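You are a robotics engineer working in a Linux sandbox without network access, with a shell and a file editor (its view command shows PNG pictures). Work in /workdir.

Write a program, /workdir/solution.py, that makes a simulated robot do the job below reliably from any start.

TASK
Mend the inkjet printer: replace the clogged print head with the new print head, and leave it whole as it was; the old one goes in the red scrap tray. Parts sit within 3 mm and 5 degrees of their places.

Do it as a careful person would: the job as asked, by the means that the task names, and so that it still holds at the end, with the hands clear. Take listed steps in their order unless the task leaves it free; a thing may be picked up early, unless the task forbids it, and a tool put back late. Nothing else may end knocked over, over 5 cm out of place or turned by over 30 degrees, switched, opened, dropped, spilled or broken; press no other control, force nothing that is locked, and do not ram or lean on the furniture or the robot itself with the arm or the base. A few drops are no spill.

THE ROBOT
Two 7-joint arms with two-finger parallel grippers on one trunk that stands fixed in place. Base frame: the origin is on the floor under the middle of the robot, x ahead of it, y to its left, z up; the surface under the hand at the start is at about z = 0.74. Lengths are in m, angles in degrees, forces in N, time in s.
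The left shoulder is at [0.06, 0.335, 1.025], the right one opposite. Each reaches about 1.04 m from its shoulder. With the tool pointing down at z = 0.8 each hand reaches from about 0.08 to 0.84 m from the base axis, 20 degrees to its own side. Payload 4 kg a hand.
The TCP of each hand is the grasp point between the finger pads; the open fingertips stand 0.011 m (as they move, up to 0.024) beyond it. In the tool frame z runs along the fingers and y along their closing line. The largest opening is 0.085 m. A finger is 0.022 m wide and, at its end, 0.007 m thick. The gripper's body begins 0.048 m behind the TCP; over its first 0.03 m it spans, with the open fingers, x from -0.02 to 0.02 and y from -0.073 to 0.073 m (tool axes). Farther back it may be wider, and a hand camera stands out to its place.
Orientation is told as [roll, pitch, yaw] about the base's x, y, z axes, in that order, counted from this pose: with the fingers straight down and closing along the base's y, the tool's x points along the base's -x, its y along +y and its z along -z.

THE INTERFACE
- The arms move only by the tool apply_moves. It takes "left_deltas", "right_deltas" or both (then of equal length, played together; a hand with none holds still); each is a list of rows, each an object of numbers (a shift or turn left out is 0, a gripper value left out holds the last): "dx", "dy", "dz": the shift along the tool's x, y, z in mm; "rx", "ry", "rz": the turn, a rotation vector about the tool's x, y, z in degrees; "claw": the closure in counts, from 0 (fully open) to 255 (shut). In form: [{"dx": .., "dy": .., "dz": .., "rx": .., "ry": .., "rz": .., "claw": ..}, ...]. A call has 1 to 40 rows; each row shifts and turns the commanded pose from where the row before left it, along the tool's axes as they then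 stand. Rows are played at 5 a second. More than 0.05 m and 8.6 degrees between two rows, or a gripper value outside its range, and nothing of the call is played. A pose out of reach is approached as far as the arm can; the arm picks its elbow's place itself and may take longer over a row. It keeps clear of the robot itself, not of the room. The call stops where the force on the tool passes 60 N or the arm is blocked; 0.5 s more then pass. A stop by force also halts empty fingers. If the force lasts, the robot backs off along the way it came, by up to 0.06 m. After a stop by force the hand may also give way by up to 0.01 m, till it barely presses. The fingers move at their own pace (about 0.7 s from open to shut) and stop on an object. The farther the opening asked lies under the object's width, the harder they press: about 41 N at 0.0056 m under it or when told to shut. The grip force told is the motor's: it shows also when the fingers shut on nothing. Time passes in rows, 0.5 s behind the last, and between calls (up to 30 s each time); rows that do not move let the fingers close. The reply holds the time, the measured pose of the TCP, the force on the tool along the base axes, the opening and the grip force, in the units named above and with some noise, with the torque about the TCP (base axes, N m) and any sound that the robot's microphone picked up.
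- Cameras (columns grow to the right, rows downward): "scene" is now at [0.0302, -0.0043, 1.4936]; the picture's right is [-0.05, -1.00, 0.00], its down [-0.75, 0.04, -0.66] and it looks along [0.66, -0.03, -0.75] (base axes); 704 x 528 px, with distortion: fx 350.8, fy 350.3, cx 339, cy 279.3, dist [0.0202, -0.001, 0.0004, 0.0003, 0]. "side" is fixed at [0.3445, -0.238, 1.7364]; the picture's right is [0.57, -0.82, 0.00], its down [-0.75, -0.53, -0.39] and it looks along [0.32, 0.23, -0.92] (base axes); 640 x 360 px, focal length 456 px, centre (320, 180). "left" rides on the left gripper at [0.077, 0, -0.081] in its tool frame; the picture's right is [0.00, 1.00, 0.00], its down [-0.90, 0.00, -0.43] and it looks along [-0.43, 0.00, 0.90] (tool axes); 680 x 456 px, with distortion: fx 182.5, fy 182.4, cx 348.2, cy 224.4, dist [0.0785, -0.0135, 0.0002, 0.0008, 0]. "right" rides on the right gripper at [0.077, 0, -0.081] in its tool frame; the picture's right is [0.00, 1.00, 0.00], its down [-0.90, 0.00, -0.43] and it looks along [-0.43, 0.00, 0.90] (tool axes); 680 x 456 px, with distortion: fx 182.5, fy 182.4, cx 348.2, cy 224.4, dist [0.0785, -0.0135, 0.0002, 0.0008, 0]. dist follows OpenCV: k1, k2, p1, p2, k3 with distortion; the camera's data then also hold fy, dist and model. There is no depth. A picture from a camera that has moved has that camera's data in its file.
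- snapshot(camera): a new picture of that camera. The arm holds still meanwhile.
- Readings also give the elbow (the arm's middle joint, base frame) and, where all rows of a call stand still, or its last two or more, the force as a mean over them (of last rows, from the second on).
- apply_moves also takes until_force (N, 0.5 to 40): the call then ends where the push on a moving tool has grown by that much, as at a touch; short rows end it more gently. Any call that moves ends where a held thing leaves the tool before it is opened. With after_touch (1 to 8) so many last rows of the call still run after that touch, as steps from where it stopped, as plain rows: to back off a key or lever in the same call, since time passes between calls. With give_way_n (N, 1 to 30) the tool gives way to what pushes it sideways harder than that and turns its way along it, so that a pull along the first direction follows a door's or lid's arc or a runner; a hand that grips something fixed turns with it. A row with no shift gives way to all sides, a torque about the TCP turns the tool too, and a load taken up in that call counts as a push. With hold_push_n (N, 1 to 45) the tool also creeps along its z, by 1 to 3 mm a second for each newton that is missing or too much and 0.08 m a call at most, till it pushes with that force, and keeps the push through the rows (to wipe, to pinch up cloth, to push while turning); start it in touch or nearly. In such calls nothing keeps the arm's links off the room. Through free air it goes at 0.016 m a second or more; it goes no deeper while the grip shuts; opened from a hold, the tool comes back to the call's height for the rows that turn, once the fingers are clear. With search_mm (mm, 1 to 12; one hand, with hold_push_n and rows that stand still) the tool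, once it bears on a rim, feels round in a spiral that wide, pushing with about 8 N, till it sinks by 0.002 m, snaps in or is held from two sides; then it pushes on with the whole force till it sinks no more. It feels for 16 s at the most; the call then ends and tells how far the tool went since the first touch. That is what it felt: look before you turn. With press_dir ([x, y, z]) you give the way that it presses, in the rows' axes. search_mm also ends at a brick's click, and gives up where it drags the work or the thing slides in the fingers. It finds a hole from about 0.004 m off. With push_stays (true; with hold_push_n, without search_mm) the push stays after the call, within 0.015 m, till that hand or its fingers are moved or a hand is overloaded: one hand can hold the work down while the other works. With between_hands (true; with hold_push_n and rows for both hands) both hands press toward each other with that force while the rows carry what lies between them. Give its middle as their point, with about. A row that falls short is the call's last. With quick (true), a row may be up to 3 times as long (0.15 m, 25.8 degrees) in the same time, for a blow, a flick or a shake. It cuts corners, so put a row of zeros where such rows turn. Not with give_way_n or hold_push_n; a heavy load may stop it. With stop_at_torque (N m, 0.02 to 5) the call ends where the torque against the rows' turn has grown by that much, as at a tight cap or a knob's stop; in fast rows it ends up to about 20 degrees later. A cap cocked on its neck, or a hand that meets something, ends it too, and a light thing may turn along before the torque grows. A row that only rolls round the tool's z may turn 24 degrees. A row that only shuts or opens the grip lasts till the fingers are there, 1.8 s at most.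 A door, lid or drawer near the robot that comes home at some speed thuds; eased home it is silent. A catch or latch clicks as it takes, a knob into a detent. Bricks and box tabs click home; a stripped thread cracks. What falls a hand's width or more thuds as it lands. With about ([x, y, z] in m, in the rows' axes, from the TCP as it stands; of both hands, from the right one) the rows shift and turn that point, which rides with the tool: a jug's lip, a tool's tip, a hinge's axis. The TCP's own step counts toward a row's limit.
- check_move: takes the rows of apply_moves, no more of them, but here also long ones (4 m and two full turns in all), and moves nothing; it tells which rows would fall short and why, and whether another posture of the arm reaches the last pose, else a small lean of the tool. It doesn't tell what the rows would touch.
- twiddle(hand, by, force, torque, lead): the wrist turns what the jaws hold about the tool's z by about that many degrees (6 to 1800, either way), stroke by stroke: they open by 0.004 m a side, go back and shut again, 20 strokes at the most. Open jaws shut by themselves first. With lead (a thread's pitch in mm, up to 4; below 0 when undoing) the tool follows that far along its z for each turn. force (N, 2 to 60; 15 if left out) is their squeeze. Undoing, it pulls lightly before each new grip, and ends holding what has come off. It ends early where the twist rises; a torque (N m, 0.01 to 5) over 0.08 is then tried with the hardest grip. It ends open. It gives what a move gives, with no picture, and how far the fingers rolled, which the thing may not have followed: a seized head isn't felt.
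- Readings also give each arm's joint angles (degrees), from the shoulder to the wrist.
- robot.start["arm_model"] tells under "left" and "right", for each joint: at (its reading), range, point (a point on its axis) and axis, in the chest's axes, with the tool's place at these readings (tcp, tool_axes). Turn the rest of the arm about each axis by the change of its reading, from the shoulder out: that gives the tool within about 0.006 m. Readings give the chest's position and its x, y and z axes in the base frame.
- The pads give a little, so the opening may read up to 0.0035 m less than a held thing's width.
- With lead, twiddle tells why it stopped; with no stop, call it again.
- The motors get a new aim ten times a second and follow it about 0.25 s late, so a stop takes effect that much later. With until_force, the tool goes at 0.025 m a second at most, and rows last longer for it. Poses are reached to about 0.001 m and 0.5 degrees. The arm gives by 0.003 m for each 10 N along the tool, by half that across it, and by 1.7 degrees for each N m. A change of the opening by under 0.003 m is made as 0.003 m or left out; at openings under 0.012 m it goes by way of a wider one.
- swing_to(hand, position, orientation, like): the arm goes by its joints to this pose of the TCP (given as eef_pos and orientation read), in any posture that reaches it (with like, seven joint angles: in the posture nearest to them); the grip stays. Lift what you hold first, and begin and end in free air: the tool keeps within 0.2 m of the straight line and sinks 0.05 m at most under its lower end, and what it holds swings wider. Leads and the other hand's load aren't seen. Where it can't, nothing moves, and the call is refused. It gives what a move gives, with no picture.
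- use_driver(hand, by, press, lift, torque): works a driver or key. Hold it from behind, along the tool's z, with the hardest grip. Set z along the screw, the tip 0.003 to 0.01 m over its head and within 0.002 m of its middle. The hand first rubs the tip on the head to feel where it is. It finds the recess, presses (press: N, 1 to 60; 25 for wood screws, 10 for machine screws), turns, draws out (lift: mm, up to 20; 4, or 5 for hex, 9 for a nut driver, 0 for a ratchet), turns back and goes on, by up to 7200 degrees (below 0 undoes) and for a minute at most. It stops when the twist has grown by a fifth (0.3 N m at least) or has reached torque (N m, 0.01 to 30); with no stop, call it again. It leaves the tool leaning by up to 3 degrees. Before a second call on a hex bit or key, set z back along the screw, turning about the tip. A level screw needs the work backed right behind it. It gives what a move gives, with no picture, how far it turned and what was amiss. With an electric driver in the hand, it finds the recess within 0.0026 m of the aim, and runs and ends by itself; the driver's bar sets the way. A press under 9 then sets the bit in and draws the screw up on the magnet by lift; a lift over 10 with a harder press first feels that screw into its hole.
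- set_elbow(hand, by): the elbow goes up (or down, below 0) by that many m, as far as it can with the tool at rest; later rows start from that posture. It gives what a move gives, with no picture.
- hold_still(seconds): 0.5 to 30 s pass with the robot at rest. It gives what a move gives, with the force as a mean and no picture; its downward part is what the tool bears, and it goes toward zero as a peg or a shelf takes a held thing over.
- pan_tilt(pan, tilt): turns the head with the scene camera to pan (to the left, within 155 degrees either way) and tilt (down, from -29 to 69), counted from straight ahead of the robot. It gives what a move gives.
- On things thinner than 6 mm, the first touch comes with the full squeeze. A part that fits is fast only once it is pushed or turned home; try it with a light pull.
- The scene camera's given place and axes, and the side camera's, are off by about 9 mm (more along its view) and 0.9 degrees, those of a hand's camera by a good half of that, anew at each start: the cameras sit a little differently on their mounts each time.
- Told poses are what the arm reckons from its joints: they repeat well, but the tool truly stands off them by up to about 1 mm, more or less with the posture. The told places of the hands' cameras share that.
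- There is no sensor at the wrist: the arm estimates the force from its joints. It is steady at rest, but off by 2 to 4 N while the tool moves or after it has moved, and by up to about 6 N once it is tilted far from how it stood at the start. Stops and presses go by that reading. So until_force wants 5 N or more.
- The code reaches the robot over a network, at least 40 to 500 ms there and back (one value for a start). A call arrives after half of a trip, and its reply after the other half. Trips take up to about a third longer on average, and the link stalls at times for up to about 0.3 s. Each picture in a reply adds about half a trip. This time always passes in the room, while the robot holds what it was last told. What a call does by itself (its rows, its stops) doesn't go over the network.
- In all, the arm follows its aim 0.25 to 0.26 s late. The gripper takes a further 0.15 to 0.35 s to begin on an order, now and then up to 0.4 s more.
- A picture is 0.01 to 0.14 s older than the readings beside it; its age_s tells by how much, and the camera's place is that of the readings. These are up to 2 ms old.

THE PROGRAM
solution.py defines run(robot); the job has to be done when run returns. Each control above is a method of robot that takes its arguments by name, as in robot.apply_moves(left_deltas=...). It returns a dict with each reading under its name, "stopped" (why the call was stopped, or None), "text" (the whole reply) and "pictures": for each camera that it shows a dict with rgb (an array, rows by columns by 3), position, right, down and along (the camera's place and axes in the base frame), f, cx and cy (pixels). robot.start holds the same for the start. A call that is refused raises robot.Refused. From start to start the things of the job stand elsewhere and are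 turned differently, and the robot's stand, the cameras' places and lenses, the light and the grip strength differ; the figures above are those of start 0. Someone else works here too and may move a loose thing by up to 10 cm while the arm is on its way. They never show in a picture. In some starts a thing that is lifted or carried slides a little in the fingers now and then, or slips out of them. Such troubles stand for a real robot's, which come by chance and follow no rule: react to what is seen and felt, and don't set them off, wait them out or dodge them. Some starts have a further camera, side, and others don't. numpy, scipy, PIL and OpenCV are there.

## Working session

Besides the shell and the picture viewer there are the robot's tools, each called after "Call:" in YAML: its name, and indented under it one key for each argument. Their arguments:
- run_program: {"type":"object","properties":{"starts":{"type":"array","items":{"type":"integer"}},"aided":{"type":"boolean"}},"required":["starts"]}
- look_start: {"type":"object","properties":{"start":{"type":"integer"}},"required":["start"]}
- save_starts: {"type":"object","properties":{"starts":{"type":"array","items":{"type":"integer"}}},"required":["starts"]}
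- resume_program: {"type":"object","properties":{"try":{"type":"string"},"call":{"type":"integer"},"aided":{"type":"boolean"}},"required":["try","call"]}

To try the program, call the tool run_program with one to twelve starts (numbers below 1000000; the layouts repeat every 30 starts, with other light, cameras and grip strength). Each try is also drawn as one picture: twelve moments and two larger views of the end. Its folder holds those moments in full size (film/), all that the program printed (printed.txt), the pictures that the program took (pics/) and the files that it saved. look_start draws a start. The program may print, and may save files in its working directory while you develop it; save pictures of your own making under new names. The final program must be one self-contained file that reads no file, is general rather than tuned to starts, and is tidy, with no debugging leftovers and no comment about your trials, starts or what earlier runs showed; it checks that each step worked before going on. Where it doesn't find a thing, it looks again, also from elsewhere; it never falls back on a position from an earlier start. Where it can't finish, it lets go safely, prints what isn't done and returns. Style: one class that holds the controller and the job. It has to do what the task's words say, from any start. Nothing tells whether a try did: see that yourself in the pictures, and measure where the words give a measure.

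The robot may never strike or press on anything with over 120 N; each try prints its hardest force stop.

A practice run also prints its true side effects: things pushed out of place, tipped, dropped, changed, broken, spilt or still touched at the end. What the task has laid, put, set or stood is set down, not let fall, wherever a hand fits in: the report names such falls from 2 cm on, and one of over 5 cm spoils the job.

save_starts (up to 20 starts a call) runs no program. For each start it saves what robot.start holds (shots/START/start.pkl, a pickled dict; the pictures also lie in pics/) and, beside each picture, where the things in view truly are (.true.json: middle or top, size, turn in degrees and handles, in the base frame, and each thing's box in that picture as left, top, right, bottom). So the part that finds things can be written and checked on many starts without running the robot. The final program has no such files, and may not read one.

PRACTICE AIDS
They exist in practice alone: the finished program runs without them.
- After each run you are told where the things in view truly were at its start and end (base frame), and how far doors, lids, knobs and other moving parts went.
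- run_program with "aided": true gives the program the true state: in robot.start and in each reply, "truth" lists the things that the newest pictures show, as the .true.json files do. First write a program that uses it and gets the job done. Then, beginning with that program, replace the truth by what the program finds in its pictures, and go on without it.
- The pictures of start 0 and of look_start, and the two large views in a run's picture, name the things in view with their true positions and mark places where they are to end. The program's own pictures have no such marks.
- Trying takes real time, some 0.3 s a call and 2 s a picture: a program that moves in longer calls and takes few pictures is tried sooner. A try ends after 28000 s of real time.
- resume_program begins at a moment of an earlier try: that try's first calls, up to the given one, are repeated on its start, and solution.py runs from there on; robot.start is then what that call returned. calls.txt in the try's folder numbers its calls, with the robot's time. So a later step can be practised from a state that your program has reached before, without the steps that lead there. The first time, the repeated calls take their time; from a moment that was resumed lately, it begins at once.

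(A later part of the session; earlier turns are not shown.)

```bash
cd /workdir; sed -n 295,408p src/f_job.py
```

```text
                self.places[name], self.vouched = twin.pose, name
                views = views + self.weighed(self.look_around(twin.pose[:3, 3], aside=0.13), name)
                twin = refine(views, shape, twin.pose, others, FLAT)
                self.places[name] = best_way_round(views, shape, twin, shape.rests, others, FLAT).pose
                raise Setback(f"the {name} lies another way round")
        if sighting.sure:
            self.places[name] = sighting.pose
        elif self.vouched != name:
            self.lost = name, pose[:3, 3]
            raise Setback(f"the {name} is not where it was")

    def inspect(self, name, middle):
        """Sightings of a thing, lying in any way, in fresh views of a place."""
        views, shape = self.weighed(self.look_around(middle)), SHAPES[name]
        if not views:
            return []
        if name == "tray":
            return [self.search(name, views, middle, 0.14, 0.006, with_yaws(np.eye(4)), FLAT)]
        tipped = self.search(name, views, middle, 0.14, 0.006, ALL_TURNS, TIPPED)
        tipped.merit -= 0.06
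        return [self.search(name, views, middle, 0.14, 0.006, with_yaws(shape.rests), FLAT), tipped,
                refine(views, shape, self.seat(name), self.things(), (1, 1, 1.5, 1, 1, 1))]

    def hideouts(self, name, last):
        """Where to look for a lost thing: where it last was, where the head camera suggests, then all round."""
        yield last
        if not self.held:
            self.park("left", "right")
        views = self.weighed([self.look("scene")])
        yield self.search(name, views, last, 0.5, 0.008, with_yaws(SHAPES[name].rests, 30), FLAT).pose[:3, 3]
        printer = self.places["printer"]
        places = place(printer, grid([-0.22, -0.03, 0.16], [-0.3, -0.1, 0.1, 0.3, 0.5], [0.05]))
        yield from sorted(places, key=lambda middle: np.linalg.norm(middle - last))

    def hunt(self):
        """Looks for the lost thing; what might be it is looked at again from nearer by."""
        name, last = self.lost
        before = self.places.get(name)
        for middle in self.hideouts(name, np.append(last[:2], map_at(self.heights(name), last) + 0.02)):
            self.places.pop(name, None)
            best = likeliest(self.inspect(name, middle))
            if best and best.merit > 1.6 and (not best.sure or np.linalg.norm(best.pose[:2, 3] - middle[:2]) > 0.06):
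                best = likeliest([again for again in self.inspect(name, best.pose[:3, 3]) if again.sure] or [best])
            if best and best.sure:
                self.places[name], self.lost = best.pose, None
                self.vouched = name if before is not None and gap(before, best.pose)[0] < 0.008 else None
                self.clutter[(np.linalg.norm((map_points() - best.pose[:3, 3]) * LEVEL, axis=-1) < 0.1) & ~self.bulk] = TABLE_Z
                return
        raise Impasse(f"the {name} is not to be found")

    def see_grip(self, view):
        """The pose of the held part in the tool's frame, as the hand's camera has it; None if it is unclear."""
        shape, tool, others = SHAPES[self.held.name], self.tool(self.held.hand), self.things()
        known = tool @ self.held.grip
        poses = [known, *shortlist(self.weighed([view]), shape, tool @ SLIDES @ self.held.grip, 3)]
        best = max((refine([view], shape, pose, others, SLIDE, tool) for pose in poses),
                   key=lambda sighting: sighting.edges + sighting.colours - 8 * gap(known, sighting.pose)[0])
        return inverse(tool) @ best.pose if best.edges > 0.5 and best.colours > 0.4 else None

    def track_grip(self, view):
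        """Follows a slide of the held part by how its look has changed."""
        held, seen = self.held, self.see_grip(view)
        if seen is not None and np.greater(gap(held.seen, seen), (2 * MM, 3)).any():
            held.grip, held.seen = seen @ inverse(held.seen) @ held.grip, seen

    # ------------------------------------------------------------ choosing

    def cost(self, hand, poses):
        """The effort of tool poses, more near those that have failed."""
        return effort(hand, poses) + 4 * sum(alike(poses, pose) for owner, pose in self.shunned if owner == hand)

    def destinations(self, name, goal):
        """Poses in which a part may be set down, each with the cost of all the grasps from there to its goal."""
        shape, grasps, heights = SHAPES[name], grasps_of(name), widened(self.heights(name), CELL)
        turns = with_yaws(shape.rests)
        turns[:, 2, 3] = -underside(shape, turns)
        wish = place(self.places["printer"], np.array([STAGING[name]]))[0]
        spots = wish * LEVEL + grid(*[np.arange(-0.18, 0.19, 0.03)] * 2, [TABLE_Z])
        spots = spots[map_at(widened(heights + self.bulk, 0.06), spots) < TABLE_Z + 0.005]
        spots = spots[np.argsort(np.linalg.norm(spots - wish, axis=1))[:14]]
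        poses = shifted(turns, spots[:, None]).reshape(-1, 4, 4)
        stops = 7 + 10 * np.linalg.norm((poses[:, :3, 3] - wish) * LEVEL, axis=1)
        stops += 6 * sum(alike(poses, pose) for pose in self.left_behind)
        finisher = "left" if goal == "tray" else "right"
        handy = np.min([effort(finisher, poses @ grasp.pose) for grasp in grasps if grasp.seating], 0)
        costs = stops + np.where(tilt_of(poses) < 1, np.minimum(handy, 6), 60)
        on_table = len(poses)
        if goal == "tray":
            poses = np.concatenate([poses, self.places["tray"] @ shifted(turns, 0.004 * UP)])
            stops, costs = np.append(stops, np.full(len(turns), np.inf)), np.append(costs, tilt_of(turns) / 90)
        efforts = np.concatenate([grasp_efforts(grasp, poses, heights) for grasp in grasps])
        for _ in range(3):
            costs = np.minimum(costs, stops + (efforts + (efforts + costs).min(1, keepdims=True)).min(0))
        return SimpleNamespace(poses=poses, costs=costs, on_table=on_table, heights=heights)

    def best_put(self, name, goal, hand, grip, width, choices):
        """Where a part held in this way is best set down: cost, pose and what takes it (None for the table)."""
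        puts = [(np.inf, None, None)]
        if goal == "printer" and hand == "right" and fit_to_seat(name, grip):
            puts.append((self.cost(hand, self.seat(name) @ inverse(grip)), self.seat(name), "printer"))
        tools = choices.poses @ inverse(grip)
        costs = choices.costs + self.cost(hand, tools)
        for batch in np.argsort(costs)[:48].reshape(-1, 8):
            batch = batch[clear_of(choices.heights, tools[batch], width, 0.012)]
            if len(batch):
                puts.append((costs[batch[0]], choices.poses[batch[0]], "tray" if batch[0] >= choices.on_table else None))
                break
        return min(puts, key=lambda put: put[0])

    def best_pick(self, name, goal):
        """The hand, the grasp and the fingers' gape that serve best to take a part on toward its goal."""
        pose, grasps = self.places[name], grasps_of(name)
        if name in self.seated():
            return "right", next(g for g in grasps if g.seating and g.pose[1, 0] < 0), 0.018  # camera away from the brace
```

```bash
cd /workdir; cat src/a_geom.py src/b_models.py src/c_views.py
```

```text
import contextlib
import functools
import itertools
from types import SimpleNamespace

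import cv2
import numpy as np
from scipy.spatial import ConvexHull
from scipy.spatial.transform import Rotation

MM = 1e-3
UP, LEVEL = np.array([0.0, 0.0, 1.0]), np.array([1.0, 1.0, 0.0])
TABLE_Z = 0.74
AIR = -1
TABLE, DARK, GREY, WHITE, BLUE, CYAN, MAGENTA, YELLOW, RED, STAIN, ORANGE, SLATE, NOTE = range(13)
PAINTS = np.array([  # red, green, blue, spread of the log brightness, spread of the hue
    (0.71, 0.95, 1.19, 0.35, 0.04), (0.26, 0.28, 0.30, 0.45, 0.07), (0.60, 0.67, 0.72, 0.28, 0.06),
    (1.15, 1.22, 1.22, 0.38, 0.05), (0.31, 0.56, 0.92, 0.35, 0.12), (0.41, 0.94, 1.21, 0.30, 0.12),
    (0.99, 0.50, 0.77, 0.35, 0.18), (1.19, 1.11, 0.41, 0.35, 0.15), (0.82, 0.30, 0.29, 0.40, 0.20),
    (0.50, 0.31, 0.45, 0.35, 0.13), (0.80, 0.57, 0.25, 0.40, 0.17), (0.51, 0.55, 0.59, 0.25, 0.05),
    (1.31, 1.36, 1.04, 0.25, 0.09)], np.float32)
COLOURS = PAINTS[:, :3]


# ---------------------------------------------------------------- poses (4 x 4 matrices)

def rigid(shift=(0, 0, 0), turn=(0, 0, 0)):
    """Pose or poses from a shift in metres and a rotation vector in degrees."""
    shift, turn = np.broadcast_arrays(np.asarray(shift, float), np.asarray(turn, float))
    pose = np.tile(np.eye(4), shift.shape[:-1] + (1, 1))
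    matrices = Rotation.from_rotvec(np.radians(turn).reshape(-1, 3)).as_matrix()
    pose[..., :3, :3] = matrices.reshape(shift.shape[:-1] + (3, 3))
    pose[..., :3, 3] = shift
    return pose


def inverse(pose):
    return np.linalg.inv(pose)


def place(pose, points):
    """Points of a pose's frame in the frame that the pose is given in."""
    return points @ np.swapaxes(pose[..., :3, :3], -1, -2) + pose[..., None, :3, 3]


def shifted(pose, shift):
    return rigid(shift) @ pose


def nudged(pose, shift, turn):
    """A pose shifted, and turned about its own origin, along the base's axes."""
    return rigid(pose[..., :3, 3] + shift, turn) @ shifted(pose, -pose[..., :3, 3])


def turn_of(pose):
    return Rotation.from_matrix(pose[..., :3, :3]).as_rotvec(degrees=True)


def yaw_of(pose):
    return np.degrees(np.arctan2(pose[..., 1, 0] - pose[..., 0, 1], pose[..., 0, 0] + pose[..., 1, 1]))


def tilt_of(pose):
    return np.degrees(np.arccos(np.clip(pose[..., 2, 2], -1, 1)))


def yawed(angles):
    return rigid(turn=np.multiply.outer(angles, UP))


def gap(first, second):
    """Distance and angle between two poses."""
    step = inverse(first) @ second
    return np.linalg.norm(step[:3, 3]), np.linalg.norm(turn_of(step))


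def alike(poses, pose):
    """Which poses lie near a pose and are turned about the same way."""
    near = np.linalg.norm(poses[..., :2, 3] - pose[:2, 3], axis=-1) < 0.06
    return near & (np.einsum("...ij,ij", poses[..., :3, :3], pose[:3, :3]) > 2.96)


def unit(vectors):
    return vectors / np.maximum(np.linalg.norm(vectors, axis=-1, keepdims=True), 1e-9)


def grid(*axes):
    return np.stack(np.meshgrid(*axes, indexing="ij"), -1).reshape(-1, len(axes))


def spread(low, high, pitch):
    """Middles of equal cells, each about one pitch long."""
    count = max(1, round((high - low) / pitch))
    return low + (np.arange(count) + 0.5) * (high - low) / count


# ---------------------------------------------------------------- shapes (painted boxes)

def blocks(rows, marks=(), dots=()):
    """A shape from rows (x0, x1, y0, y1, z0, z1, paint) and dots (x, y, z, radius, paint), in mm.

    Marks are flat rows that lie on a face; dots lie on a face that looks up."""
    def corners(table):
        return np.sort(np.reshape([row[:6] for row in table], (-1, 3, 2)), -1).swapaxes(1, 2) * MM
    return SimpleNamespace(
        boxes=corners(rows), paints=[row[6] for row in rows],
        marks=corners(marks), mark_paints=[row[6] for row in marks],
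        dots=[(np.array(dot[:3]) * MM, dot[3] * MM, dot[4]) for dot in dots])


def within(box, points, margin=0.0):
    return ((points >= box[0] - margin) & (points <= box[1] + margin)).all(-1)


def paint_at(shape, points):
    paint = np.full(points.shape[:-1], AIR)
    for box, colour in zip(shape.boxes, shape.paints):
        paint[within(box, points)] = colour
    solid = paint != AIR
    for box, colour in zip(shape.marks, shape.mark_paints):
        paint[solid & within(box, points, (box[0] == box[1]) * 0.4 * MM)] = colour
    for middle, radius, colour in shape.dots:
        near = np.linalg.norm(points - middle, axis=-1) < radius
        paint[solid & near & (abs(points[..., 2] - middle[2]) < 0.4 * MM)] = colour
    return paint


def add_skin(shape, pitch):
    """Gives the shape sample points on its outer faces, with normals and paints."""
    points, normals = [], []
    for box, axis, side in itertools.product(shape.boxes, range(3), range(2)):
        face = grid(*[[box[side, k]] if k == axis else spread(*box[:, k], pitch) for k in range(3)])
        points.append(face)
        normals.append(np.tile(np.eye(3)[axis] * (2 * side - 1), (len(face), 1)))
    points, normals = np.vstack(points), np.vstack(normals)
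    keep = np.flatnonzero(paint_at(shape, points + 0.2 * MM * normals) == AIR)
    keep = np.random.default_rng(0).permutation(keep)
    shape.skin, shape.normals = points[keep], normals[keep]
    shape.skin_paints = paint_at(shape, shape.skin - 0.2 * MM * shape.normals)


def add_outline(shape, pitch, rounded):
    """Gives the shape sample points on its edges and paint borders, with the faces that meet there."""
    rows = []
    for box, axis in itertools.product([*shape.boxes, *shape.marks], range(3)):
        if box[0, axis] < box[1, axis]:
            line = grid(*[spread(*box[:, k], pitch) if k == axis else np.unique(box[:, k]) for k in range(3)])
            rows += [(point, np.eye(3)[axis - 1], np.eye(3)[axis - 2]) for point in line]
    for middle, radius, _ in shape.dots:
        for angle in spread(0, 2 * np.pi, min(pitch / radius, 0.7)):
            outward = np.array([np.cos(angle), np.sin(angle), 0])
            rows.append((middle + radius * outward, outward, UP))
    points, first, second = map(np.array, zip(*rows))
    around = np.stack([first + second, second - first, -first - second, first - second], 1)
    paint = paint_at(shape, points[:, None] + 0.2 * MM * around)
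    solid = paint != AIR
    flat = (solid.sum(1) == 2) & (np.where(solid, paint, 99).min(1) != paint.max(1))
    corner = solid.sum(1) == 1
    outward = -(around * solid[..., None]).sum(1)
    faces = np.stack([unit(axis * (outward * axis).sum(1, keepdims=True)) for axis in (first, second)], 1)
    faces[flat] = unit(outward[flat])[:, None]
    keep = np.flatnonzero(flat | corner)
    keep = keep[np.unique(points[keep].round(5), axis=0, return_index=True)[1]]
    keep = np.random.default_rng(0).permutation(keep)
    shape.outline, shape.faces = points[keep], faces[keep]
    shape.tangents = np.cross(first, second)[keep]
    shape.roundness = rounded * (corner & (paint.max(1) == shape.paints[0]))[keep]


def resting_turns(corners):
    """The turns that lay a shape on each large face of its hull, the upright one first."""
    hull = ConvexHull(corners)
    sides = corners[hull.simplices[:, 1:]] - corners[hull.simplices[:, :1]]
    normals, face = np.unique(hull.equations[:, :3].round(4) + 0, axis=0, return_inverse=True)
    areas = np.bincount(face.ravel(), np.linalg.norm(np.cross(sides[:, 0], sides[:, 1]), axis=1) / 2)
    normals = np.array(sorted(normals[areas > 700 * MM ** 2], key=lambda normal: normal[2]))
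    return rigid(turn=unit(np.cross(normals + (1e-6, 0, 0), -UP)) * np.degrees(np.arccos(-normals[:, 2:])))


def underside(shape, poses):
    """The height of a shape's lowest corner, counted from its frame's origin."""
    return (poses[..., 2, :3] @ shape.corners.T).min(-1)


def with_yaws(turns, step=15):
    return (yawed(np.arange(0, 360, step))[:, None] @ turns).reshape(-1, 4, 4)


def model(rows, marks=(), dots=(), pitch=2.5, rounded=0.0):
    shape = blocks(rows, marks, dots)
    add_skin(shape, 2 * pitch * MM)
    add_outline(shape, pitch * MM, rounded * MM)
    shape.corners = np.vstack([grid(*box.T) for box in shape.boxes])
    shape.rests = resting_turns(shape.corners)
    return shape


def cast(things, origin, rays, table=True):
    """Follows rays to the first of the (shape, pose) pairs or the table: their lengths and paints."""
    reach = (TABLE_Z - origin[2]) / np.minimum(rays[:, 2], -1e-6) if table else np.full(len(rays), np.inf)
    paint = np.full(len(rays), TABLE)
    for shape, pose in things:
        start, ways = (origin - pose[:3, 3]) @ pose[:3, :3], rays @ pose[:3, :3] + 1e-12
        before, slopes = reach.copy(), 1 / ways.T
        for box in shape.boxes:
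            low, high = (box[0] - start)[:, None] * slopes, (box[1] - start)[:, None] * slopes
            enter, leave = np.minimum(low, high).max(0), np.maximum(low, high).min(0)
            reach = np.where((enter > 0) & (enter < leave) & (enter < reach), enter, reach)
        hit = reach < before
        found = paint_at(shape, start + ways[hit] * (reach[hit, None] + 0.02 * MM))
        paint[hit] = np.where(found == AIR, shape.paints[0], found)
    return reach, paint


# ---------------------------------------------------------------- the things
# Each part's frame lies in the middle of its bounds, turned as it sits in the printer:
# x to the back, y to the left. The printer's frame lies on the table under the head's seat.

def head_model(stains=(), smears=()):
    return model(
        [(-31.7, 31.5, -26.2, 26.2, -24.5, -11, DARK), (-31.7, -22.6, -26.2, 26.2, -11, 5, DARK),
         (-31.7, -24.1, -14.6, 14.6, 5, 24.5, BLUE)],
        marks=[(-31.7, -31.7, -11, 11, -22, -10, ORANGE), *smears],
        dots=[*stains, (-10, -11, -11, 5, CYAN), (5, -11, -11, 5, MAGENTA), (20, -11, -11, 5, YELLOW),
              (5, 16, -11, 2.8, GREY)])


def cartridge_model(half, body, stripes):
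    marks = [(-19, 25, 1 - half, half - 1, 26, 26, WHITE)]
    for low, high, paint in stripes:
        marks += [(-26.3, 4.1, low, high, 26, 26, paint), (-26.3, -26.3, low, high, 1, 26, paint)]
    return model([(-26.3, 26.3, -half, half, -25.5, 26, body)], marks)


SHAPES = {
    "printer": model(
        [(-100, 148, -189, 189, 0, 48, WHITE), (-100, -81, -160, 160, 48, 82, WHITE),
         (-97, 58, 160, 186, 48, 108, WHITE), (-97, 58, -186, -160, 48, 108, WHITE),
         (58, 145, -186, 186, 48, 120, WHITE), (52, 58, -160, 160, 48, 107, DARK), (71.5, 137, -111, 91, 120, 123, SLATE),
         (-81, 52, -160, 160, 48, 49, DARK), (-44, 44, -32, 32, 49, 70, DARK),
         (-44, 44, 27, 32, 70, 100, DARK), (-44, 44, -32, -27, 70, 100, DARK),
         (-44, -33, -27, 27, 70, 100, DARK), (33, 44, -27, 27, 70, 100, DARK)],
        marks=[(76, 111, 99, 168, 120, 120, NOTE), (-100, -100, -112, 112, 8, 26, DARK)],
        dots=[(x, 172.5, 108, 5.7, SLATE) for x in (-59.7, -37.1, -14.5)], pitch=4, rounded=10),
    "tray": model(
        [(-64, 64, -64, 64, 0, 4, RED), (-64, 64, 61, 64, 4, 29, RED), (-64, 64, -64, -61, 4, 29, RED),
         (61, 64, -61, 61, 4, 29, RED), (-64, -61, -61, 61, 4, 29, RED)], pitch=4, rounded=2),
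    "colour cartridge": cartridge_model(15.1, GREY, [(-12.6, -4.2, YELLOW), (-4.2, 4.2, MAGENTA), (4.2, 12.6, CYAN)]),
    "black cartridge": cartridge_model(10.1, DARK, [(-7.2, 7.2, DARK)]),
    "new head": head_model(),
    "old head": head_model([(-8, 0, -11, 10.5, STAIN), (14, -7, -11, 12, STAIN), (12, 13, -11, 8, STAIN)],
                           [(-31.7, -24.1, -8, 13, 24.5, 24.5, STAIN), (-31.7, -31.7, -8, 13, 10, 24.5, STAIN)]),
}
SEATS = {"colour cartridge": rigid((5 * MM, -11 * MM, 110 * MM)), "black cartridge": rigid((5 * MM, 16 * MM, 110 * MM)),
         "new head": rigid((0, 0, 95 * MM)), "old head": rigid((0, 0, 95 * MM))}


def tip_length(width):
    """How far the fingertips stand beyond the grasp point."""
    return np.interp(width, (0, 0.03, 0.053, 0.07, 0.085), (0.024, 0.023, 0.0205, 0.0165, 0.011))


def gripper_shape(width):
    """Fingers, knuckles, body, wrist and camera in the tool's frame."""
    pad, tip = width / 2 / MM, tip_length(width) / MM
    rows = [(-38, 38, -42, 42, -125, -78), (-47, 47, -47, 47, -350, -125), (-60, -38, -20, 20, -125, -75),
            (55, 102, -20, 20, -125, -70), (40, 85, -48, 48, -175, -125)]
    for side in (-1, 1):
        rows += [(-11, 11, side * pad, side * (pad + 7), tip - 8, tip),
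                 (-11, 11, side * pad, side * (pad + 14), tip - 38, tip - 8),
                 (-19, 19, side * max(pad - 3, 0), side * (pad + 26), -48, tip - 38),
                 (-14, 14, side * (pad + 26), side * (48 + pad / 2), -48, tip - 56),
                 (-20, 20, 0, side * (63 + pad / 4), -95, -48)]
    return blocks([row + (DARK,) for row in rows])


# ---------------------------------------------------------------- pictures

def make_view(picture, correction, blockers):
    """An undistorted picture whose colours are scaled so that the table has its usual blue."""
    lens = np.array([[picture["f"], 0, picture["cx"]], [0, picture.get("fy", picture["f"]), picture["cy"]], [0, 0, 1]])
    distortion = np.array(picture.get("dist", np.zeros(5)), float)
    image = cv2.undistort(np.float32(picture["rgb"]) + 1, lens, distortion)
    valid = cv2.undistort(np.ones(image.shape[:2], np.float32), lens, distortion) > 0.999
    told = rigid(picture["position"])
    told[:3, :3] = Rotation.from_matrix(np.transpose([picture[key] for key in ("right", "down", "along")])).as_matrix()
    pixels = image[valid][::7]
    red, green, blue = pixels.T
    bluish = pixels[(blue > 1.2 * red) & (green > 1.08 * red) & (blue > 1.04 * green) & (green > 0.8 * np.median(green))]
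    table = np.median(bluish, 0) if len(bluish) > 100 else COLOURS[TABLE] * 160
    image *= np.float32(COLOURS[TABLE] / table)
    valid = cv2.erode(np.uint8(valid), np.ones((7, 7)), borderValue=0)
    return SimpleNamespace(image=image, valid=valid, lens=lens, pose=told @ correction, blockers=blockers)


def project(view, points):
    """Pixels of base-frame points; points behind the camera fall outside the picture."""
    local = (points - view.pose[:3, 3]) @ view.pose[:3, :3]
    return local[..., :2] / np.maximum(local[..., 2:], 1e-4) * np.diag(view.lens)[:2] + view.lens[:2, 2]


def rays_through(view, pixels):
    flat = (pixels - view.lens[:2, 2]) / np.diag(view.lens)[:2]
    return unit(np.column_stack([flat, np.ones(len(flat))])) @ view.pose[:3, :3].T


def look_up(image, pixels):
    """Values at the nearest pixels; those outside get the border's."""
    nearest = np.clip(pixels + 0.5, 0, (image.shape[1] - 1, image.shape[0] - 1)).astype(int)
    return image[nearest[..., 1], nearest[..., 0]]


def unblocked(view, pixels, distances):
    """Which pixels are inside the picture and not hidden by a gripper."""
    reach = cast(view.blockers, view.pose[:3, 3], rays_through(view, pixels), table=False)[0]
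    return (look_up(view.valid, pixels) > 0) & (reach > distances)


# ---------------------------------------------------------------- fitting shapes to edges

SHADINGS = np.array([0.6, 1, 1.7])  # how much more light one side of an edge may get than the other


def match_edges(view, shape, pose, things, span):
    """Pairs the visible points of a shape's outline with the picture's edges, up to span pixels away."""
    eye = view.pose[:3, 3]
    points, tangents = place(pose, shape.outline), shape.tangents @ pose[:3, :3].T
    distances, pixels = np.linalg.norm(points - eye, axis=1), project(view, points)
    along = project(view, points + MM * tangents) - pixels
    across = unit(along)[:, ::-1] * (1, -1)
    facing = np.einsum("nfk,nk->nf", shape.faces @ pose[:3, :3].T, unit(eye - points)).max(1)
    keep = np.flatnonzero((facing > 0.1) & unblocked(view, pixels, distances))
    keep = keep[cast(things, eye, unit(points[keep] - eye))[0] > distances[keep] - 2 * MM]
    paints = np.stack([cast(things, eye, rays_through(view, pixels[keep] + side * across[keep]))[1]
                       for side in (-3, -0.6, 0.6, 3)], 1)
    steps, plain = np.diff(COLOURS[paints], axis=1), paints[:, 1] == paints[:, 2]
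    steps[plain] = abs(steps[plain]) + [[0], [0.05], [0]]
    strongest = np.einsum("nkc,nc->nk", steps, steps[:, 1]).argmax(1) == 1
    sharp = (shape.roundness[keep] == 0) & (shape.faces[keep, 0] != shape.faces[keep, 1]).any(1)
    usable = strongest & (sharp | ~plain)
    keep, steps, plain, paints = keep[usable], steps[usable, 1], plain[usable], paints[usable]
    offsets = np.arange(-span - 1, span + 1.1, 0.5)
    lines = np.float32(pixels[keep, None] + offsets[:, None] * across[keep, None])
    profile = cv2.remap(view.image, lines, None, cv2.INTER_LINEAR) if len(keep) else np.zeros((0, len(offsets), 3))
    lit = unit(COLOURS[paints[:, 2]] * SHADINGS[:, None, None] - COLOURS[paints[:, 1]])
    rise = np.einsum("nkc,snc->snk", profile[:, 2:] - profile[:, :-2], lit).max(0)
    peaks = (rise[:, 1:-1] >= rise[:, :-2]) & (rise[:, 1:-1] > rise[:, 2:])
    full = 0.15 * np.linalg.norm(steps, axis=1, keepdims=True) * (0.4 + profile.mean((1, 2))[:, None]) + 0.03
    strength = np.clip(rise[:, 1:-1] / full, 0, 1.5) * peaks
    best, rows = (strength / (1 + (offsets[2:-2] / span) ** 2)).argmax(1), np.arange(len(keep))
    before, peak, after = (rise[rows, best + k] for k in range(3))
    found = offsets[best + 2] + np.clip(0.25 * (after - before) / (2 * peak - before - after + 1e-9), -0.25, 0.25)
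    return SimpleNamespace(
        points=points[keep], across=across[keep], targets=pixels[keep] + found[:, None] * across[keep], offsets=found,
        strength=np.minimum(strength[rows, best], 1), length=np.linalg.norm(along[keep], axis=1) * (1 - 0.5 * plain),
        noise=np.hypot(0.5 + 0.2 * plain, shape.roundness[keep] * view.lens[0, 0] / distances[keep]))


def unpack(states, slack, pivot, mount_slack):
    """The motions of a group and of a camera's mount, from states that count in slacks.

    A slack says how far off each may be: three shifts in mm and three turns in degrees."""
    moves = np.split(states * np.r_[slack, mount_slack] * np.tile([MM, MM, MM, 1, 1, 1], 2), 4, axis=-1)
    return pivot @ rigid(*moves[:2]) @ inverse(pivot), rigid(*moves[2:])


def fit(views, group, others, slack, pivot, mount_slack=(0,) * 6, state=np.zeros(12), spans=(5, 3, 2, 2)):
    """Moves a rigid group of (shape, pose) pairs about a pivot, and the camera on its mount, till the edges agree.

    Returns the group's motion, the mount's and the share of the edges found."""
    def arrange(state):
        motion, mount = unpack(state, slack, pivot, mount_slack)
        return motion, mount, [SimpleNamespace(**{**vars(view), "pose": view.pose @ mount}) for view in views]

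    def misses(state):
        trial, _, seen = arrange(state)
        return np.concatenate([((project(seen[k], place(trial @ inverse(motion), m.points)) - m.targets) * m.across).sum(1)
                               for k, m in matches])

    for span in spans:
        motion, _, seen = arrange(state)
        moved = [(shape, motion @ pose) for shape, pose in group]
        matches = [(k, match_edges(view, *thing, moved + others, span)) for k, view in enumerate(seen) for thing in moved]
        strength, noise, length = (np.concatenate([vars(m)[key] for _, m in matches]) for key in ("strength", "noise", "length"))
        error = misses(state)
        slopes = np.stack([misses(state + step) - error for step in 0.01 * np.eye(12)], 1) / 0.01
        change = np.zeros(12)
        for width in (0.6 * span, 0.4 * span, 0.3 * span):
            weight = 0.2 * (strength / noise) ** 2 / (1 + ((error + slopes @ change) / np.maximum(width, noise)) ** 2) ** 2
            change = -np.linalg.solve(slopes.T * weight @ slopes + np.eye(12), slopes.T * weight @ error + state)
        state = state + change
    agree = np.minimum(2 * strength, 1) * np.exp(-0.5 * ((error + slopes @ change) / (1.5 * noise)) ** 2)
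    return *arrange(state)[:2], (agree * length).sum() / (length.sum() + 3)
```

```bash
cd /workdir; cat src/d_search.py src/e_plan.py
```

```text
# ---------------------------------------------------------------- maps of the table top

CELL = 2 * MM
MAP_CORNER = np.array([0.0, -0.9])
MAP_SHAPE = (900, 600)


def map_points(step=1):
    """The points of the table that the cells of a map stand for."""
    rows, columns = np.mgrid[:MAP_SHAPE[0]:step, :MAP_SHAPE[1]:step] + (step - 1) / 2
    return np.dstack([np.dstack([columns, rows]) * CELL + MAP_CORNER, np.full(rows.shape, TABLE_Z)])


def map_at(chart, points):
    return look_up(chart, (points[..., :2] - MAP_CORNER) / CELL)


def disc(radius):
    return cv2.getStructuringElement(cv2.MORPH_ELLIPSE, (2 * round(radius) + 1,) * 2)


def relief(things):
    """A map of the heights of things, as seen from straight above."""
    heights, points = np.full(MAP_SHAPE, TABLE_Z, np.float32), map_points()
    for shape, pose in things:
        corners, sky = place(pose, shape.corners)[:, :2], pose[:3, 3] + 100 * UP
        near = within((corners.min(0), corners.max(0)), points[..., :2], CELL)
        rays = unit(points[near] - sky)
        heights[near] = np.maximum(heights[near], sky[2] + rays[:, 2] * cast([(shape, pose)], sky, rays)[0])
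    return heights


def rise_needed(heights, poses, points):
    """How far each pose has to go up to bring its points clear of a map of heights."""
    rises = []
    for chunk in np.array_split(poses, len(poses) * len(points) // 200000 + 1):
        placed = place(chunk, points)
        rises.append((map_at(heights, placed) - placed[..., 2]).max(1))
    return np.concatenate(rises)


def chart_clutter(view, things):
    """Maps what is neither table nor a known thing: its greatest possible height, and where it is bulky."""
    paints = predict(view, things)[1]
    bare = cv2.medianBlur(np.uint8(likelihoods(view.image)[..., TABLE] > -2), 3) > 0
    known = cv2.dilate(np.uint8(paints != TABLE), disc(4)) > 0
    points = map_points(2)
    foreign = cv2.morphologyEx(np.uint8(look_up(~bare & ~known, project(view, points))), cv2.MORPH_OPEN, disc(1))
    bulk = cv2.morphologyEx(foreign, cv2.MORPH_OPEN, disc(14))
    column, height = foreign > 0, np.zeros(foreign.shape, np.float32)
    for level in np.arange(0.01, 0.3, 0.01):
        height[column] = level
        column &= ~look_up(bare, project(view, points + level * UP))
    beyond_front_edge = np.cumsum(foreign == 0, 1) > 20
    height = np.minimum(height, 6 * CELL * cv2.distanceTransform(foreign, cv2.DIST_L2, 3)) * beyond_front_edge
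    return [chart.repeat(2, 0).repeat(2, 1) for chart in (TABLE_Z + height, cv2.dilate(bulk, disc(2)) > 0)]


# ---------------------------------------------------------------- searching by colour

QUARTER_TURNS = rigid(turn=[turn for turn in Rotation.create_group("O").as_rotvec(degrees=True) if turn.any()])
ALL_TURNS = rigid(turn=Rotation.random(3000, 0).as_rotvec(degrees=True))


def likelihoods(colours):
    """For each colour and paint, the log likelihood against the best fitting paint: from -4 to 0."""
    bright, usual = colours.mean(-1, keepdims=True) + 1e-3, COLOURS.mean(1)
    hue, hues = colours / bright, COLOURS / usual[:, None]
    hue_miss = (hue ** 2).sum(-1, keepdims=True) - 2 * hue @ hues.T + (hues ** 2).sum(1)
    brighter = np.log(bright / usual) / PAINTS[:, 3]
    variance = PAINTS[:, 4] ** 2 + (0.012 / bright) ** 2
    likely = -0.5 * (np.maximum(brighter, -brighter / 1.6) ** 2 + hue_miss / variance) - np.log(PAINTS[:, 3] * variance)
    return np.maximum(likely - np.maximum(likely.max(-1, keepdims=True), 1), -4)


def predict(view, things):
    """The distance and the paint that each pixel should show."""
    height, width = view.valid.shape
    rays = rays_through(view, grid(np.arange(0, height, 2), np.arange(0, width, 2))[:, ::-1] + 0.5)
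    return [layer.reshape(-1, (width + 1) // 2).repeat(2, 0).repeat(2, 1)[:height, :width]
            for layer in cast(things, view.pose[:3, 3], rays)]


def weigh(view, things, bulk):
    """Gives the view its evidence of something besides the known things: odds for each paint, and edges by direction."""
    smooth = cv2.GaussianBlur(view.image, (3, 3), 0.6)
    likely = likelihoods(smooth)
    view.depth, paints = predict(view, things + view.blockers)
    expected = np.max([np.where(cv2.dilate(np.uint8(paints == k), disc(2)), likely[..., k], -3) for k in range(len(PAINTS))], 0)
    rays = rays_through(view, grid(*map(np.arange, paints.shape))[:, ::-1]).reshape(*paints.shape, 3)
    unknown = (paints == TABLE) & map_at(bulk, view.pose[:3, 3] + rays * view.depth[..., None])
    view.odds = (likely - np.where(unknown, 0, expected)[..., None]).astype(np.float32)
    view.depth[view.valid == 0] = 0
    jumps = cv2.morphologyEx(np.float32(paints + np.log(view.depth + MM)), cv2.MORPH_GRADIENT, disc(2)) > 0.08
    grey = np.log(smooth.mean(2) + 0.1)
    slope = (cv2.Sobel(grey, cv2.CV_32F, 1, 0) + 1j * cv2.Sobel(grey, cv2.CV_32F, 0, 1)) * ~(jumps | unknown)
    turned = slope[..., None] * np.exp(-1j * np.pi / 8 * np.arange(8))
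    edges = cv2.dilate(np.float32(np.clip(2.5 * (abs(turned.real) - 2 * abs(turned.imag)) - 0.3, 0, 1)), disc(1))
    view.edges = cv2.GaussianBlur(edges, (0, 0), 1.2) - cv2.blur(edges, (25, 25))


def glimpse(view, points):
    """The flat index of each point's pixel, and whether the point lies before the known things."""
    index = look_up(np.arange(view.depth.size).reshape(view.depth.shape), project(view, points))
    rays = points - view.pose[:3, 3]
    return index, np.einsum("...c,...c", rays, rays) < (view.depth.ravel()[index] + 5 * MM) ** 2


def evidence(views, shape, poses, count):
    """How well each pose explains weighed views, from so many points of the shape's skin and of its outline."""
    scores = []
    for chunk in np.array_split(poses, len(poses) * count // 50000 + 1):
        skin, outline, score = place(chunk, shape.skin[:count]), place(chunk, shape.outline[:count]), 0
        onward = place(chunk, shape.outline[:count] + MM * shape.tangents[:count])
        for view in views:
            eyes = unit(np.einsum("nij,ni->nj", chunk[:, :3, :3], view.pose[:3, 3] - chunk[:, :3, 3]))
            index, seen = glimpse(view, skin)
            odds = view.odds.ravel()[index * len(PAINTS) + shape.skin_paints[:count]]
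            score = score + (np.maximum(eyes @ shape.normals[:count].T, 0) * seen * odds).mean(1)
            index, seen = glimpse(view, outline)
            along = project(view, onward) - project(view, outline)
            direction = np.int64(np.arctan2(along[..., 1], along[..., 0]) * 8 / np.pi + 12.5) % 8
            facing = np.maximum(eyes @ shape.faces[:count, 0].T, eyes @ shape.faces[:count, 1].T) > 0.05
            score = score + (facing * seen * view.edges.ravel()[index * 8 + direction]).mean(1)
        scores.append(score / len(views))
    return np.concatenate(scores)


def shortlist(views, shape, poses, keep):
    """The few distinct poses with the most evidence."""
    for count, share in ((25, 20000), (90, 2500), (400, 1000)):
        poses = poses[np.argsort(-evidence(views, shape, poses, count))[:share]]
    kept = []
    while len(poses) and len(kept) < keep:
        kept.append(poses[0])
        far = np.linalg.norm(poses[:, :3, 3] - poses[0, :3, 3], axis=1) > 0.012
        poses = poses[far | (np.linalg.norm(turn_of(inverse(poses[0]) @ poses), axis=1) > 25)]
    return np.array(kept)


def jostled(views, shape, poses, slack):
    """Each pose moved on to more evidence, by the best of ever smaller random moves."""
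    random = np.random.default_rng(0)
    for scale in (0.6, 0.6, 0.35, 0.35, 0.2, 0.2):
        moves = scale * random.normal(size=(len(poses), 24, 6)) * slack
        moves[:, 0] = 0
        trials = nudged(poses[:, None], moves[..., :3] * MM, moves[..., 3:])
        scores = evidence(views, shape, trials.reshape(-1, 4, 4), 200).reshape(len(poses), -1)
        poses = trials[np.arange(len(poses)), scores.argmax(1)]
    return poses


def rough_state(views, group, slack, pivot, mount_slack):
    """A state to start a fit from, found by sampling ever closer round the guesses with the most evidence."""
    random, mean, covariance = np.random.default_rng(0), np.zeros(12), 2 * np.eye(12)
    for _ in range(12):
        states = random.multivariate_normal(mean, covariance, 500)
        motions, mounts = unpack(states, slack, pivot, mount_slack)
        scores = -0.003 * (states ** 2).sum(1)
        for view, (shape, pose) in itertools.product(views, group):
            count = min(len(shape.skin) // 8, 500)
            poses = view.pose @ inverse(view.pose @ mounts) @ motions @ pose
            scores += evidence([view], shape, poses, count) * count / 500
        best = states[np.argsort(-scores)[:60]]
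        mean, covariance = best.mean(0), 0.7 * np.cov(best.T) + 0.3 * covariance
    return mean


def resting_poses(views, shape, turns, places, heights):
    """The turns at the places where the views show most of the shape's paints, each let down on the heights."""
    ball = shape.skin[:100] * np.linspace(0.3, 0.9, 100)[:, None]
    middles = rigid(np.column_stack([places, np.zeros(len(places))]))
    middles[:, 2, 3] = rise_needed(heights, middles, ball)
    promise = 0
    for view in views:
        index, seen = glimpse(view, place(middles, ball))
        promise += (view.odds[..., np.unique(shape.skin_paints)].max(2).clip(0).ravel()[index] * seen).mean(1)
    places = places[np.argsort(-promise)[:max(200000 // len(turns), 300)]]
    each = min(len(turns), 200000 // len(places))
    poses = turns[np.arange(len(places) * each) % len(turns)]
    poses[:, :2, 3] = places.repeat(each, 0)
    poses[:, 2, 3] = rise_needed(heights, poses, 0.9 * np.vstack([shape.corners, shape.skin[:60]]))
    poses[:, 2, 3] -= 0.1 * underside(shape, poses)
    return poses


def colour_agreement(views, thing, others):
    """Compares a thing's visible skin with the pictures.

    Returns the share that has its own paint, rare paints counting more, and how far the patterns on
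    its faces show, whatever the light on each: below zero where they are missing."""
    (shape, pose), fits, paints, pattern = thing, [[0.0]], [[TABLE]], 0
    points, normals = place(pose, shape.skin[:700]), shape.normals[:700]
    for view in views:
        eye = view.pose[:3, 3]
        pixels, distances = project(view, points), np.linalg.norm(points - eye, axis=1)
        facing = (normals @ pose[:3, :3].T * unit(eye - points)).sum(1)
        seen = unblocked(view, pixels, distances) & (facing > 0.2)
        seen &= cast([thing] + others, eye, unit(points - eye))[0] > distances - MM
        paint, colours, faces = shape.skin_paints[:700][seen], look_up(view.image, pixels[seen]), normals[seen] @ (1, 2, 3)
        paints.append(paint)
        fits.append(np.minimum((likelihoods(colours)[np.arange(len(paint)), paint] + 4) / 3, 1))
        tints = np.log(np.array([colours, COLOURS[paint]]) + 0.03) @ (np.eye(3) - 1 / 6)  # brightness counts half
        for face in (faces == face for face in np.unique(faces)):
            shown, painted = tints[:, face] - tints[:, face].mean(1, keepdims=True)
            pattern += ((shown - 0.17 * painted) * painted).sum(1) @ facing[seen][face] / len(points)
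    fits, paints = np.concatenate(fits), np.concatenate(paints)
    return np.average(fits, weights=np.bincount(paints)[paints] ** -0.5), pattern


def refine(views, shape, pose, others, slack, axes=np.eye(4)):
    """A sighting of one shape: its pose fitted to the edges, and how far edges and colours bear it out."""
    pivot = shifted(axes, pose[:3, 3] - axes[:3, 3])
    motion, _, edges = fit(views, [(shape, pose)], others, slack, pivot)
    colours, pattern = colour_agreement(views, (shape, motion @ pose), others)
    odds = evidence(views, shape, (motion @ pose)[None], 600)[0]
    return SimpleNamespace(pose=motion @ pose, edges=edges, colours=colours, odds=odds, pattern=pattern,
                           merit=edges + colours + 2 * odds, sure=edges > 0.52 and colours > 0.4 and odds > 0.15)


def best_sighting(views, shape, poses, others, slack):
    return max((refine(views, shape, pose, others, slack) for pose in poses), key=lambda sighting: sighting.merit)


def likeliest(sightings):
    return max(sightings, key=lambda sighting: (sighting.sure, sighting.merit), default=None)


def best_way_round(views, shape, sighting, turns, others, slack, margin=0.0):
    """The sighting, or one better by a margin that fills about the same room but lies another way up or round."""
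    twins = sighting.pose @ QUARTER_TURNS
    twins = twins[(abs(twins[:, None, 2, :3] - turns[None, :, 2, :3]).max(2) < 0.25).any(1)]
    twins[:, 2, 3] += underside(shape, sighting.pose) - underside(shape, twins)
    rivals = [refine(views, shape, twin, others, slack) for twin in shortlist(views, shape, twins, 9)]
    return max([sighting] + [rival for rival in rivals if rival.merit > sighting.merit - 0.6],
               key=lambda rival: rival.merit + 400 * rival.pattern + margin * (rival is sighting))


def recognise(views, shape, turns, places, heights, others, slack):
    """The best sighting of a shape that lies in one of the turns near one of the places."""
    poses = shortlist(views, shape, resting_poses(views, shape, turns, places, heights), 100)
    poses = shortlist(views, shape, jostled(views, shape, poses, slack), 6)
    return best_way_round(views, shape, best_sighting(views, shape, poses, others, slack), turns, others, slack)


# ---------------------------------------------------------------- arms, grasps and routes

DOWN = np.diag([-1.0, 1.0, -1.0, 1.0])
SHOULDERS = {"left": np.array([0.06, 0.335, 1.025]), "right": np.array([0.06, -0.335, 1.025])}
WIDEST = 0.085
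STANDOFF = rigid((0, 0, -0.06))
TIPS = rigid((0, 0, -0.024))  # from the shut fingers' tips to the grasp point
ROW_KEYS = ("dx", "dy", "dz", "rx", "ry", "rz")


def tool_pose(point, yaw, lean=(0, 0, 0)):
    """The tool at a point: fingers down and turned by yaw, then leant by a level rotation vector."""
    return rigid(point, lean) @ yawed(yaw) @ DOWN


def azimuth_of(vectors):
    return np.degrees(np.arctan2(vectors[..., 1], vectors[..., 0]))


def posture(hand, poses):
    """The wrist's place, counted from the shoulder, and its roll, counted from the middle of its range."""
    arm = poses[..., :3, 3] - 0.31 * poses[..., :3, 2] - SHOULDERS[hand]
    return arm, (yaw_of(poses @ DOWN) - azimuth_of(arm)) % 360 - 180


def effort(hand, poses):
    """How awkward tool poses are for an arm that must also withdraw from them; infinite when out of reach."""
    arm, roll = posture(hand, poses)
    reach = np.maximum(np.linalg.norm(arm + 0.06 * UP, axis=-1), np.linalg.norm(arm - 0.06 * poses[..., :3, 2], axis=-1))
    lean, inward = tilt_of(poses @ DOWN), -(unit(arm * LEVEL) * poses[..., :3, 2]).sum(-1)
    cost = lean / 25 + (lean / 50) ** 4 + (roll / 125) ** 4 + 50 * np.maximum(reach - 0.68, 0) + 4 * np.maximum(inward, 0)
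    roomy = (np.linalg.norm(arm, axis=-1) > 0.3) & (arm[..., 0] > 0.17)
    return np.where(roomy & (reach < 0.71) & (lean < 63) & (abs(roll) < 140) & (inward < 0.4), cost, np.inf)


def between(hand, start, end, pitch):
    """Even steps from one tool pose to another, the way round that keeps the wrist within its range."""
    ends = np.array([start, end])
    arms, rolls = posture(hand, ends)
    yaws = azimuth_of(arms) + rolls + 180
    states = np.column_stack([ends[:, :3, 3], turn_of(ends @ DOWN @ yawed(-yaws)), yaws])
    change = states[1] - states[0]
    count = int(max(np.linalg.norm(change[:3]) / pitch, (np.linalg.norm(change[3:6]) + abs(change[6])) / 8) + 0.999) or 1
    path = states[0] + np.arange(1, count + 1)[:, None] / count * change
    return tool_pose(path[:, :3], path[:, 6], path[:, 3:6])


def steps_through(hand, waypoints, pitch):
    return np.concatenate([waypoints[:1]] + [between(hand, *pair, pitch) for pair in zip(waypoints, waypoints[1:])])


def rows_along(poses):
    steps = inverse(poses[:-1]) @ poses[1:]
    return [dict(zip(ROW_KEYS, row)) for row in np.column_stack([steps[:, :3, 3] / MM, turn_of(steps)]).tolist()]


def widened(heights, margin):
    return cv2.dilate(heights, disc(margin / CELL))


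def detour(hand, start, end, heights):
    """The pose by which the way between two poses is short and leads over little but bare table."""
    path, heights = between(hand, start, end, 0.01), widened(heights, 0.05) - TABLE_Z
    vias = shifted(path[len(path) // 2], grid(*[np.arange(-0.2, 0.21, 0.02)] * 2, [0]))
    cost = 0.01 * np.minimum(effort(hand, vias), 1000)
    for stop in (start[:3, 3], end[:3, 3]):
        legs = vias[:, :3, 3] - stop
        cost += np.linalg.norm(legs, axis=1) * (1 + 30 * map_at(heights, stop + spread(0, 1, 0.05)[:, None, None] * legs)).mean(0)
    return vias[cost.argmin()]


def route(hand, waypoints, points, heights, pitch):
    """Steps that keep the tool's points above the heights: straight up, through the waypoints, straight down."""
    path = steps_through(hand, waypoints, pitch)
    levels = np.pad(path[:, 2, 3] + np.maximum(rise_needed(heights, path, points), 0), 1, mode="edge")
    path[:, 2, 3] = np.max([levels[:-2], levels[1:-1], levels[2:]], 0)
    return np.concatenate([steps_through(hand, [waypoints[0], *path], 1.5 * pitch), between(hand, path[-1], waypoints[-1], 0.012)])


def viewpoints(hand, middle, aside, points, heights):
    """Up to three tool poses above the heights from which the hand's camera sees a point from different sides."""
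    outward, found = middle - SHOULDERS[hand], []
    leans = np.multiply.outer(np.arange(0, 51, 10), unit(np.cross(outward, UP)))
    for roll in (-105, 0, 105):
        poses = tool_pose(middle, azimuth_of(outward) + 180 + roll, leans) @ rigid((0, aside, -0.1))
        poses[:, 2, 3] += np.maximum(rise_needed(heights, poses, points), 0)
        costs = effort(hand, poses) + 20 * poses[:, 2, 3]
        if costs.min() < np.inf:
            found.append(poses[costs.argmin()])
    return found


@functools.cache
def gripper_points(millimetres):
    """Points all over the gripper at this opening, closer together on the fingers."""
    points = []
    for box in gripper_shape(millimetres * MM).boxes:
        pitch = 0.005 if box[1, 2] > -0.04 else 0.012
        lattice = grid(*[np.linspace(low, high, int((high - low) / pitch) + 2) for low, high in box.T])
        points.append(lattice[~within(box, lattice, -1e-6)])
    return np.vstack(points)


@functools.cache
def grasps_of(name):
    """The ways to take a part by two opposite faces; those straight down on its top are fit to seat it."""
    shape, grasps, axes = SHAPES[name], [], np.eye(3)
    depths = (0.017 if "head" in name else 0.013, 0.009)
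    for box, axis, angle, flip, depth in itertools.product(shape.boxes, range(3), range(0, 360, 15), (1, -1), depths):
        half, closing = (box[1] - box[0]) / 2, flip * axes[axis]
        approach = np.cos(np.radians(angle)) * axes[axis - 1] + np.sin(np.radians(angle)) * axes[axis - 2]
        extent, width = approach ** 2 @ half, 2 * half[axis]
        pose = rigid(box.mean(0) - approach * (max(extent - depth, 3 * MM - extent) + tip_length(width)))
        pose[:3, :3] = np.column_stack([np.cross(closing, approach), closing, approach])
        points = np.vstack([gripper_points(round(width / MM) + gape) for gape in (2, 20)])
        points = place(pose, points[points[:, 2] > -0.06])
        if not any(within(other, points).any() for other in shape.boxes):
            seating = (axis, angle, depth) == (0, 180, depths[0]) and (box == shape.boxes[-1]).all()
            grasps.append(SimpleNamespace(pose=pose, width=width, seating=seating, cost=0.5 * (not seating) + (depth < 0.01)))
    return grasps


def clear_of(heights, poses, width, gape):
    """Which tool poses leave room for the open fingers, for their way in and for their closing."""
    opened, closed = gripper_points(round((width + gape) / MM)), gripper_points(round(width / MM))
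    return rise_needed(heights, poses, np.vstack([opened, closed[closed[:, 2] > 0], place(STANDOFF, opened[::3])])) < -1.5 * MM


def grasp_efforts(grasp, poses, heights):
    """For each hand, the cost of a grasp on a part in each of the poses; infinite where it plainly lacks room."""
    tools = poses @ grasp.pose
    efforts = np.array([effort(hand, tools) for hand in SHOULDERS]) + grasp.cost
    reachable = np.flatnonzero(efforts.min(0) < np.inf)
    if len(reachable):
        corners = np.vstack([grid(*box.T) for box in gripper_shape(grasp.width + 0.014).boxes])
        efforts[:, reachable[rise_needed(heights, tools[reachable], corners) > -2 * MM]] = np.inf
    return efforts


def fit_to_seat(name, grip):
    """Whether a part with this pose in the tool's frame can be pressed into its seat."""
    gaps = [gap(inverse(grip), grasp.pose) for grasp in grasps_of(name) if grasp.seating]
    return any(distance < 0.01 and angle < 10 for distance, angle in gaps)
```

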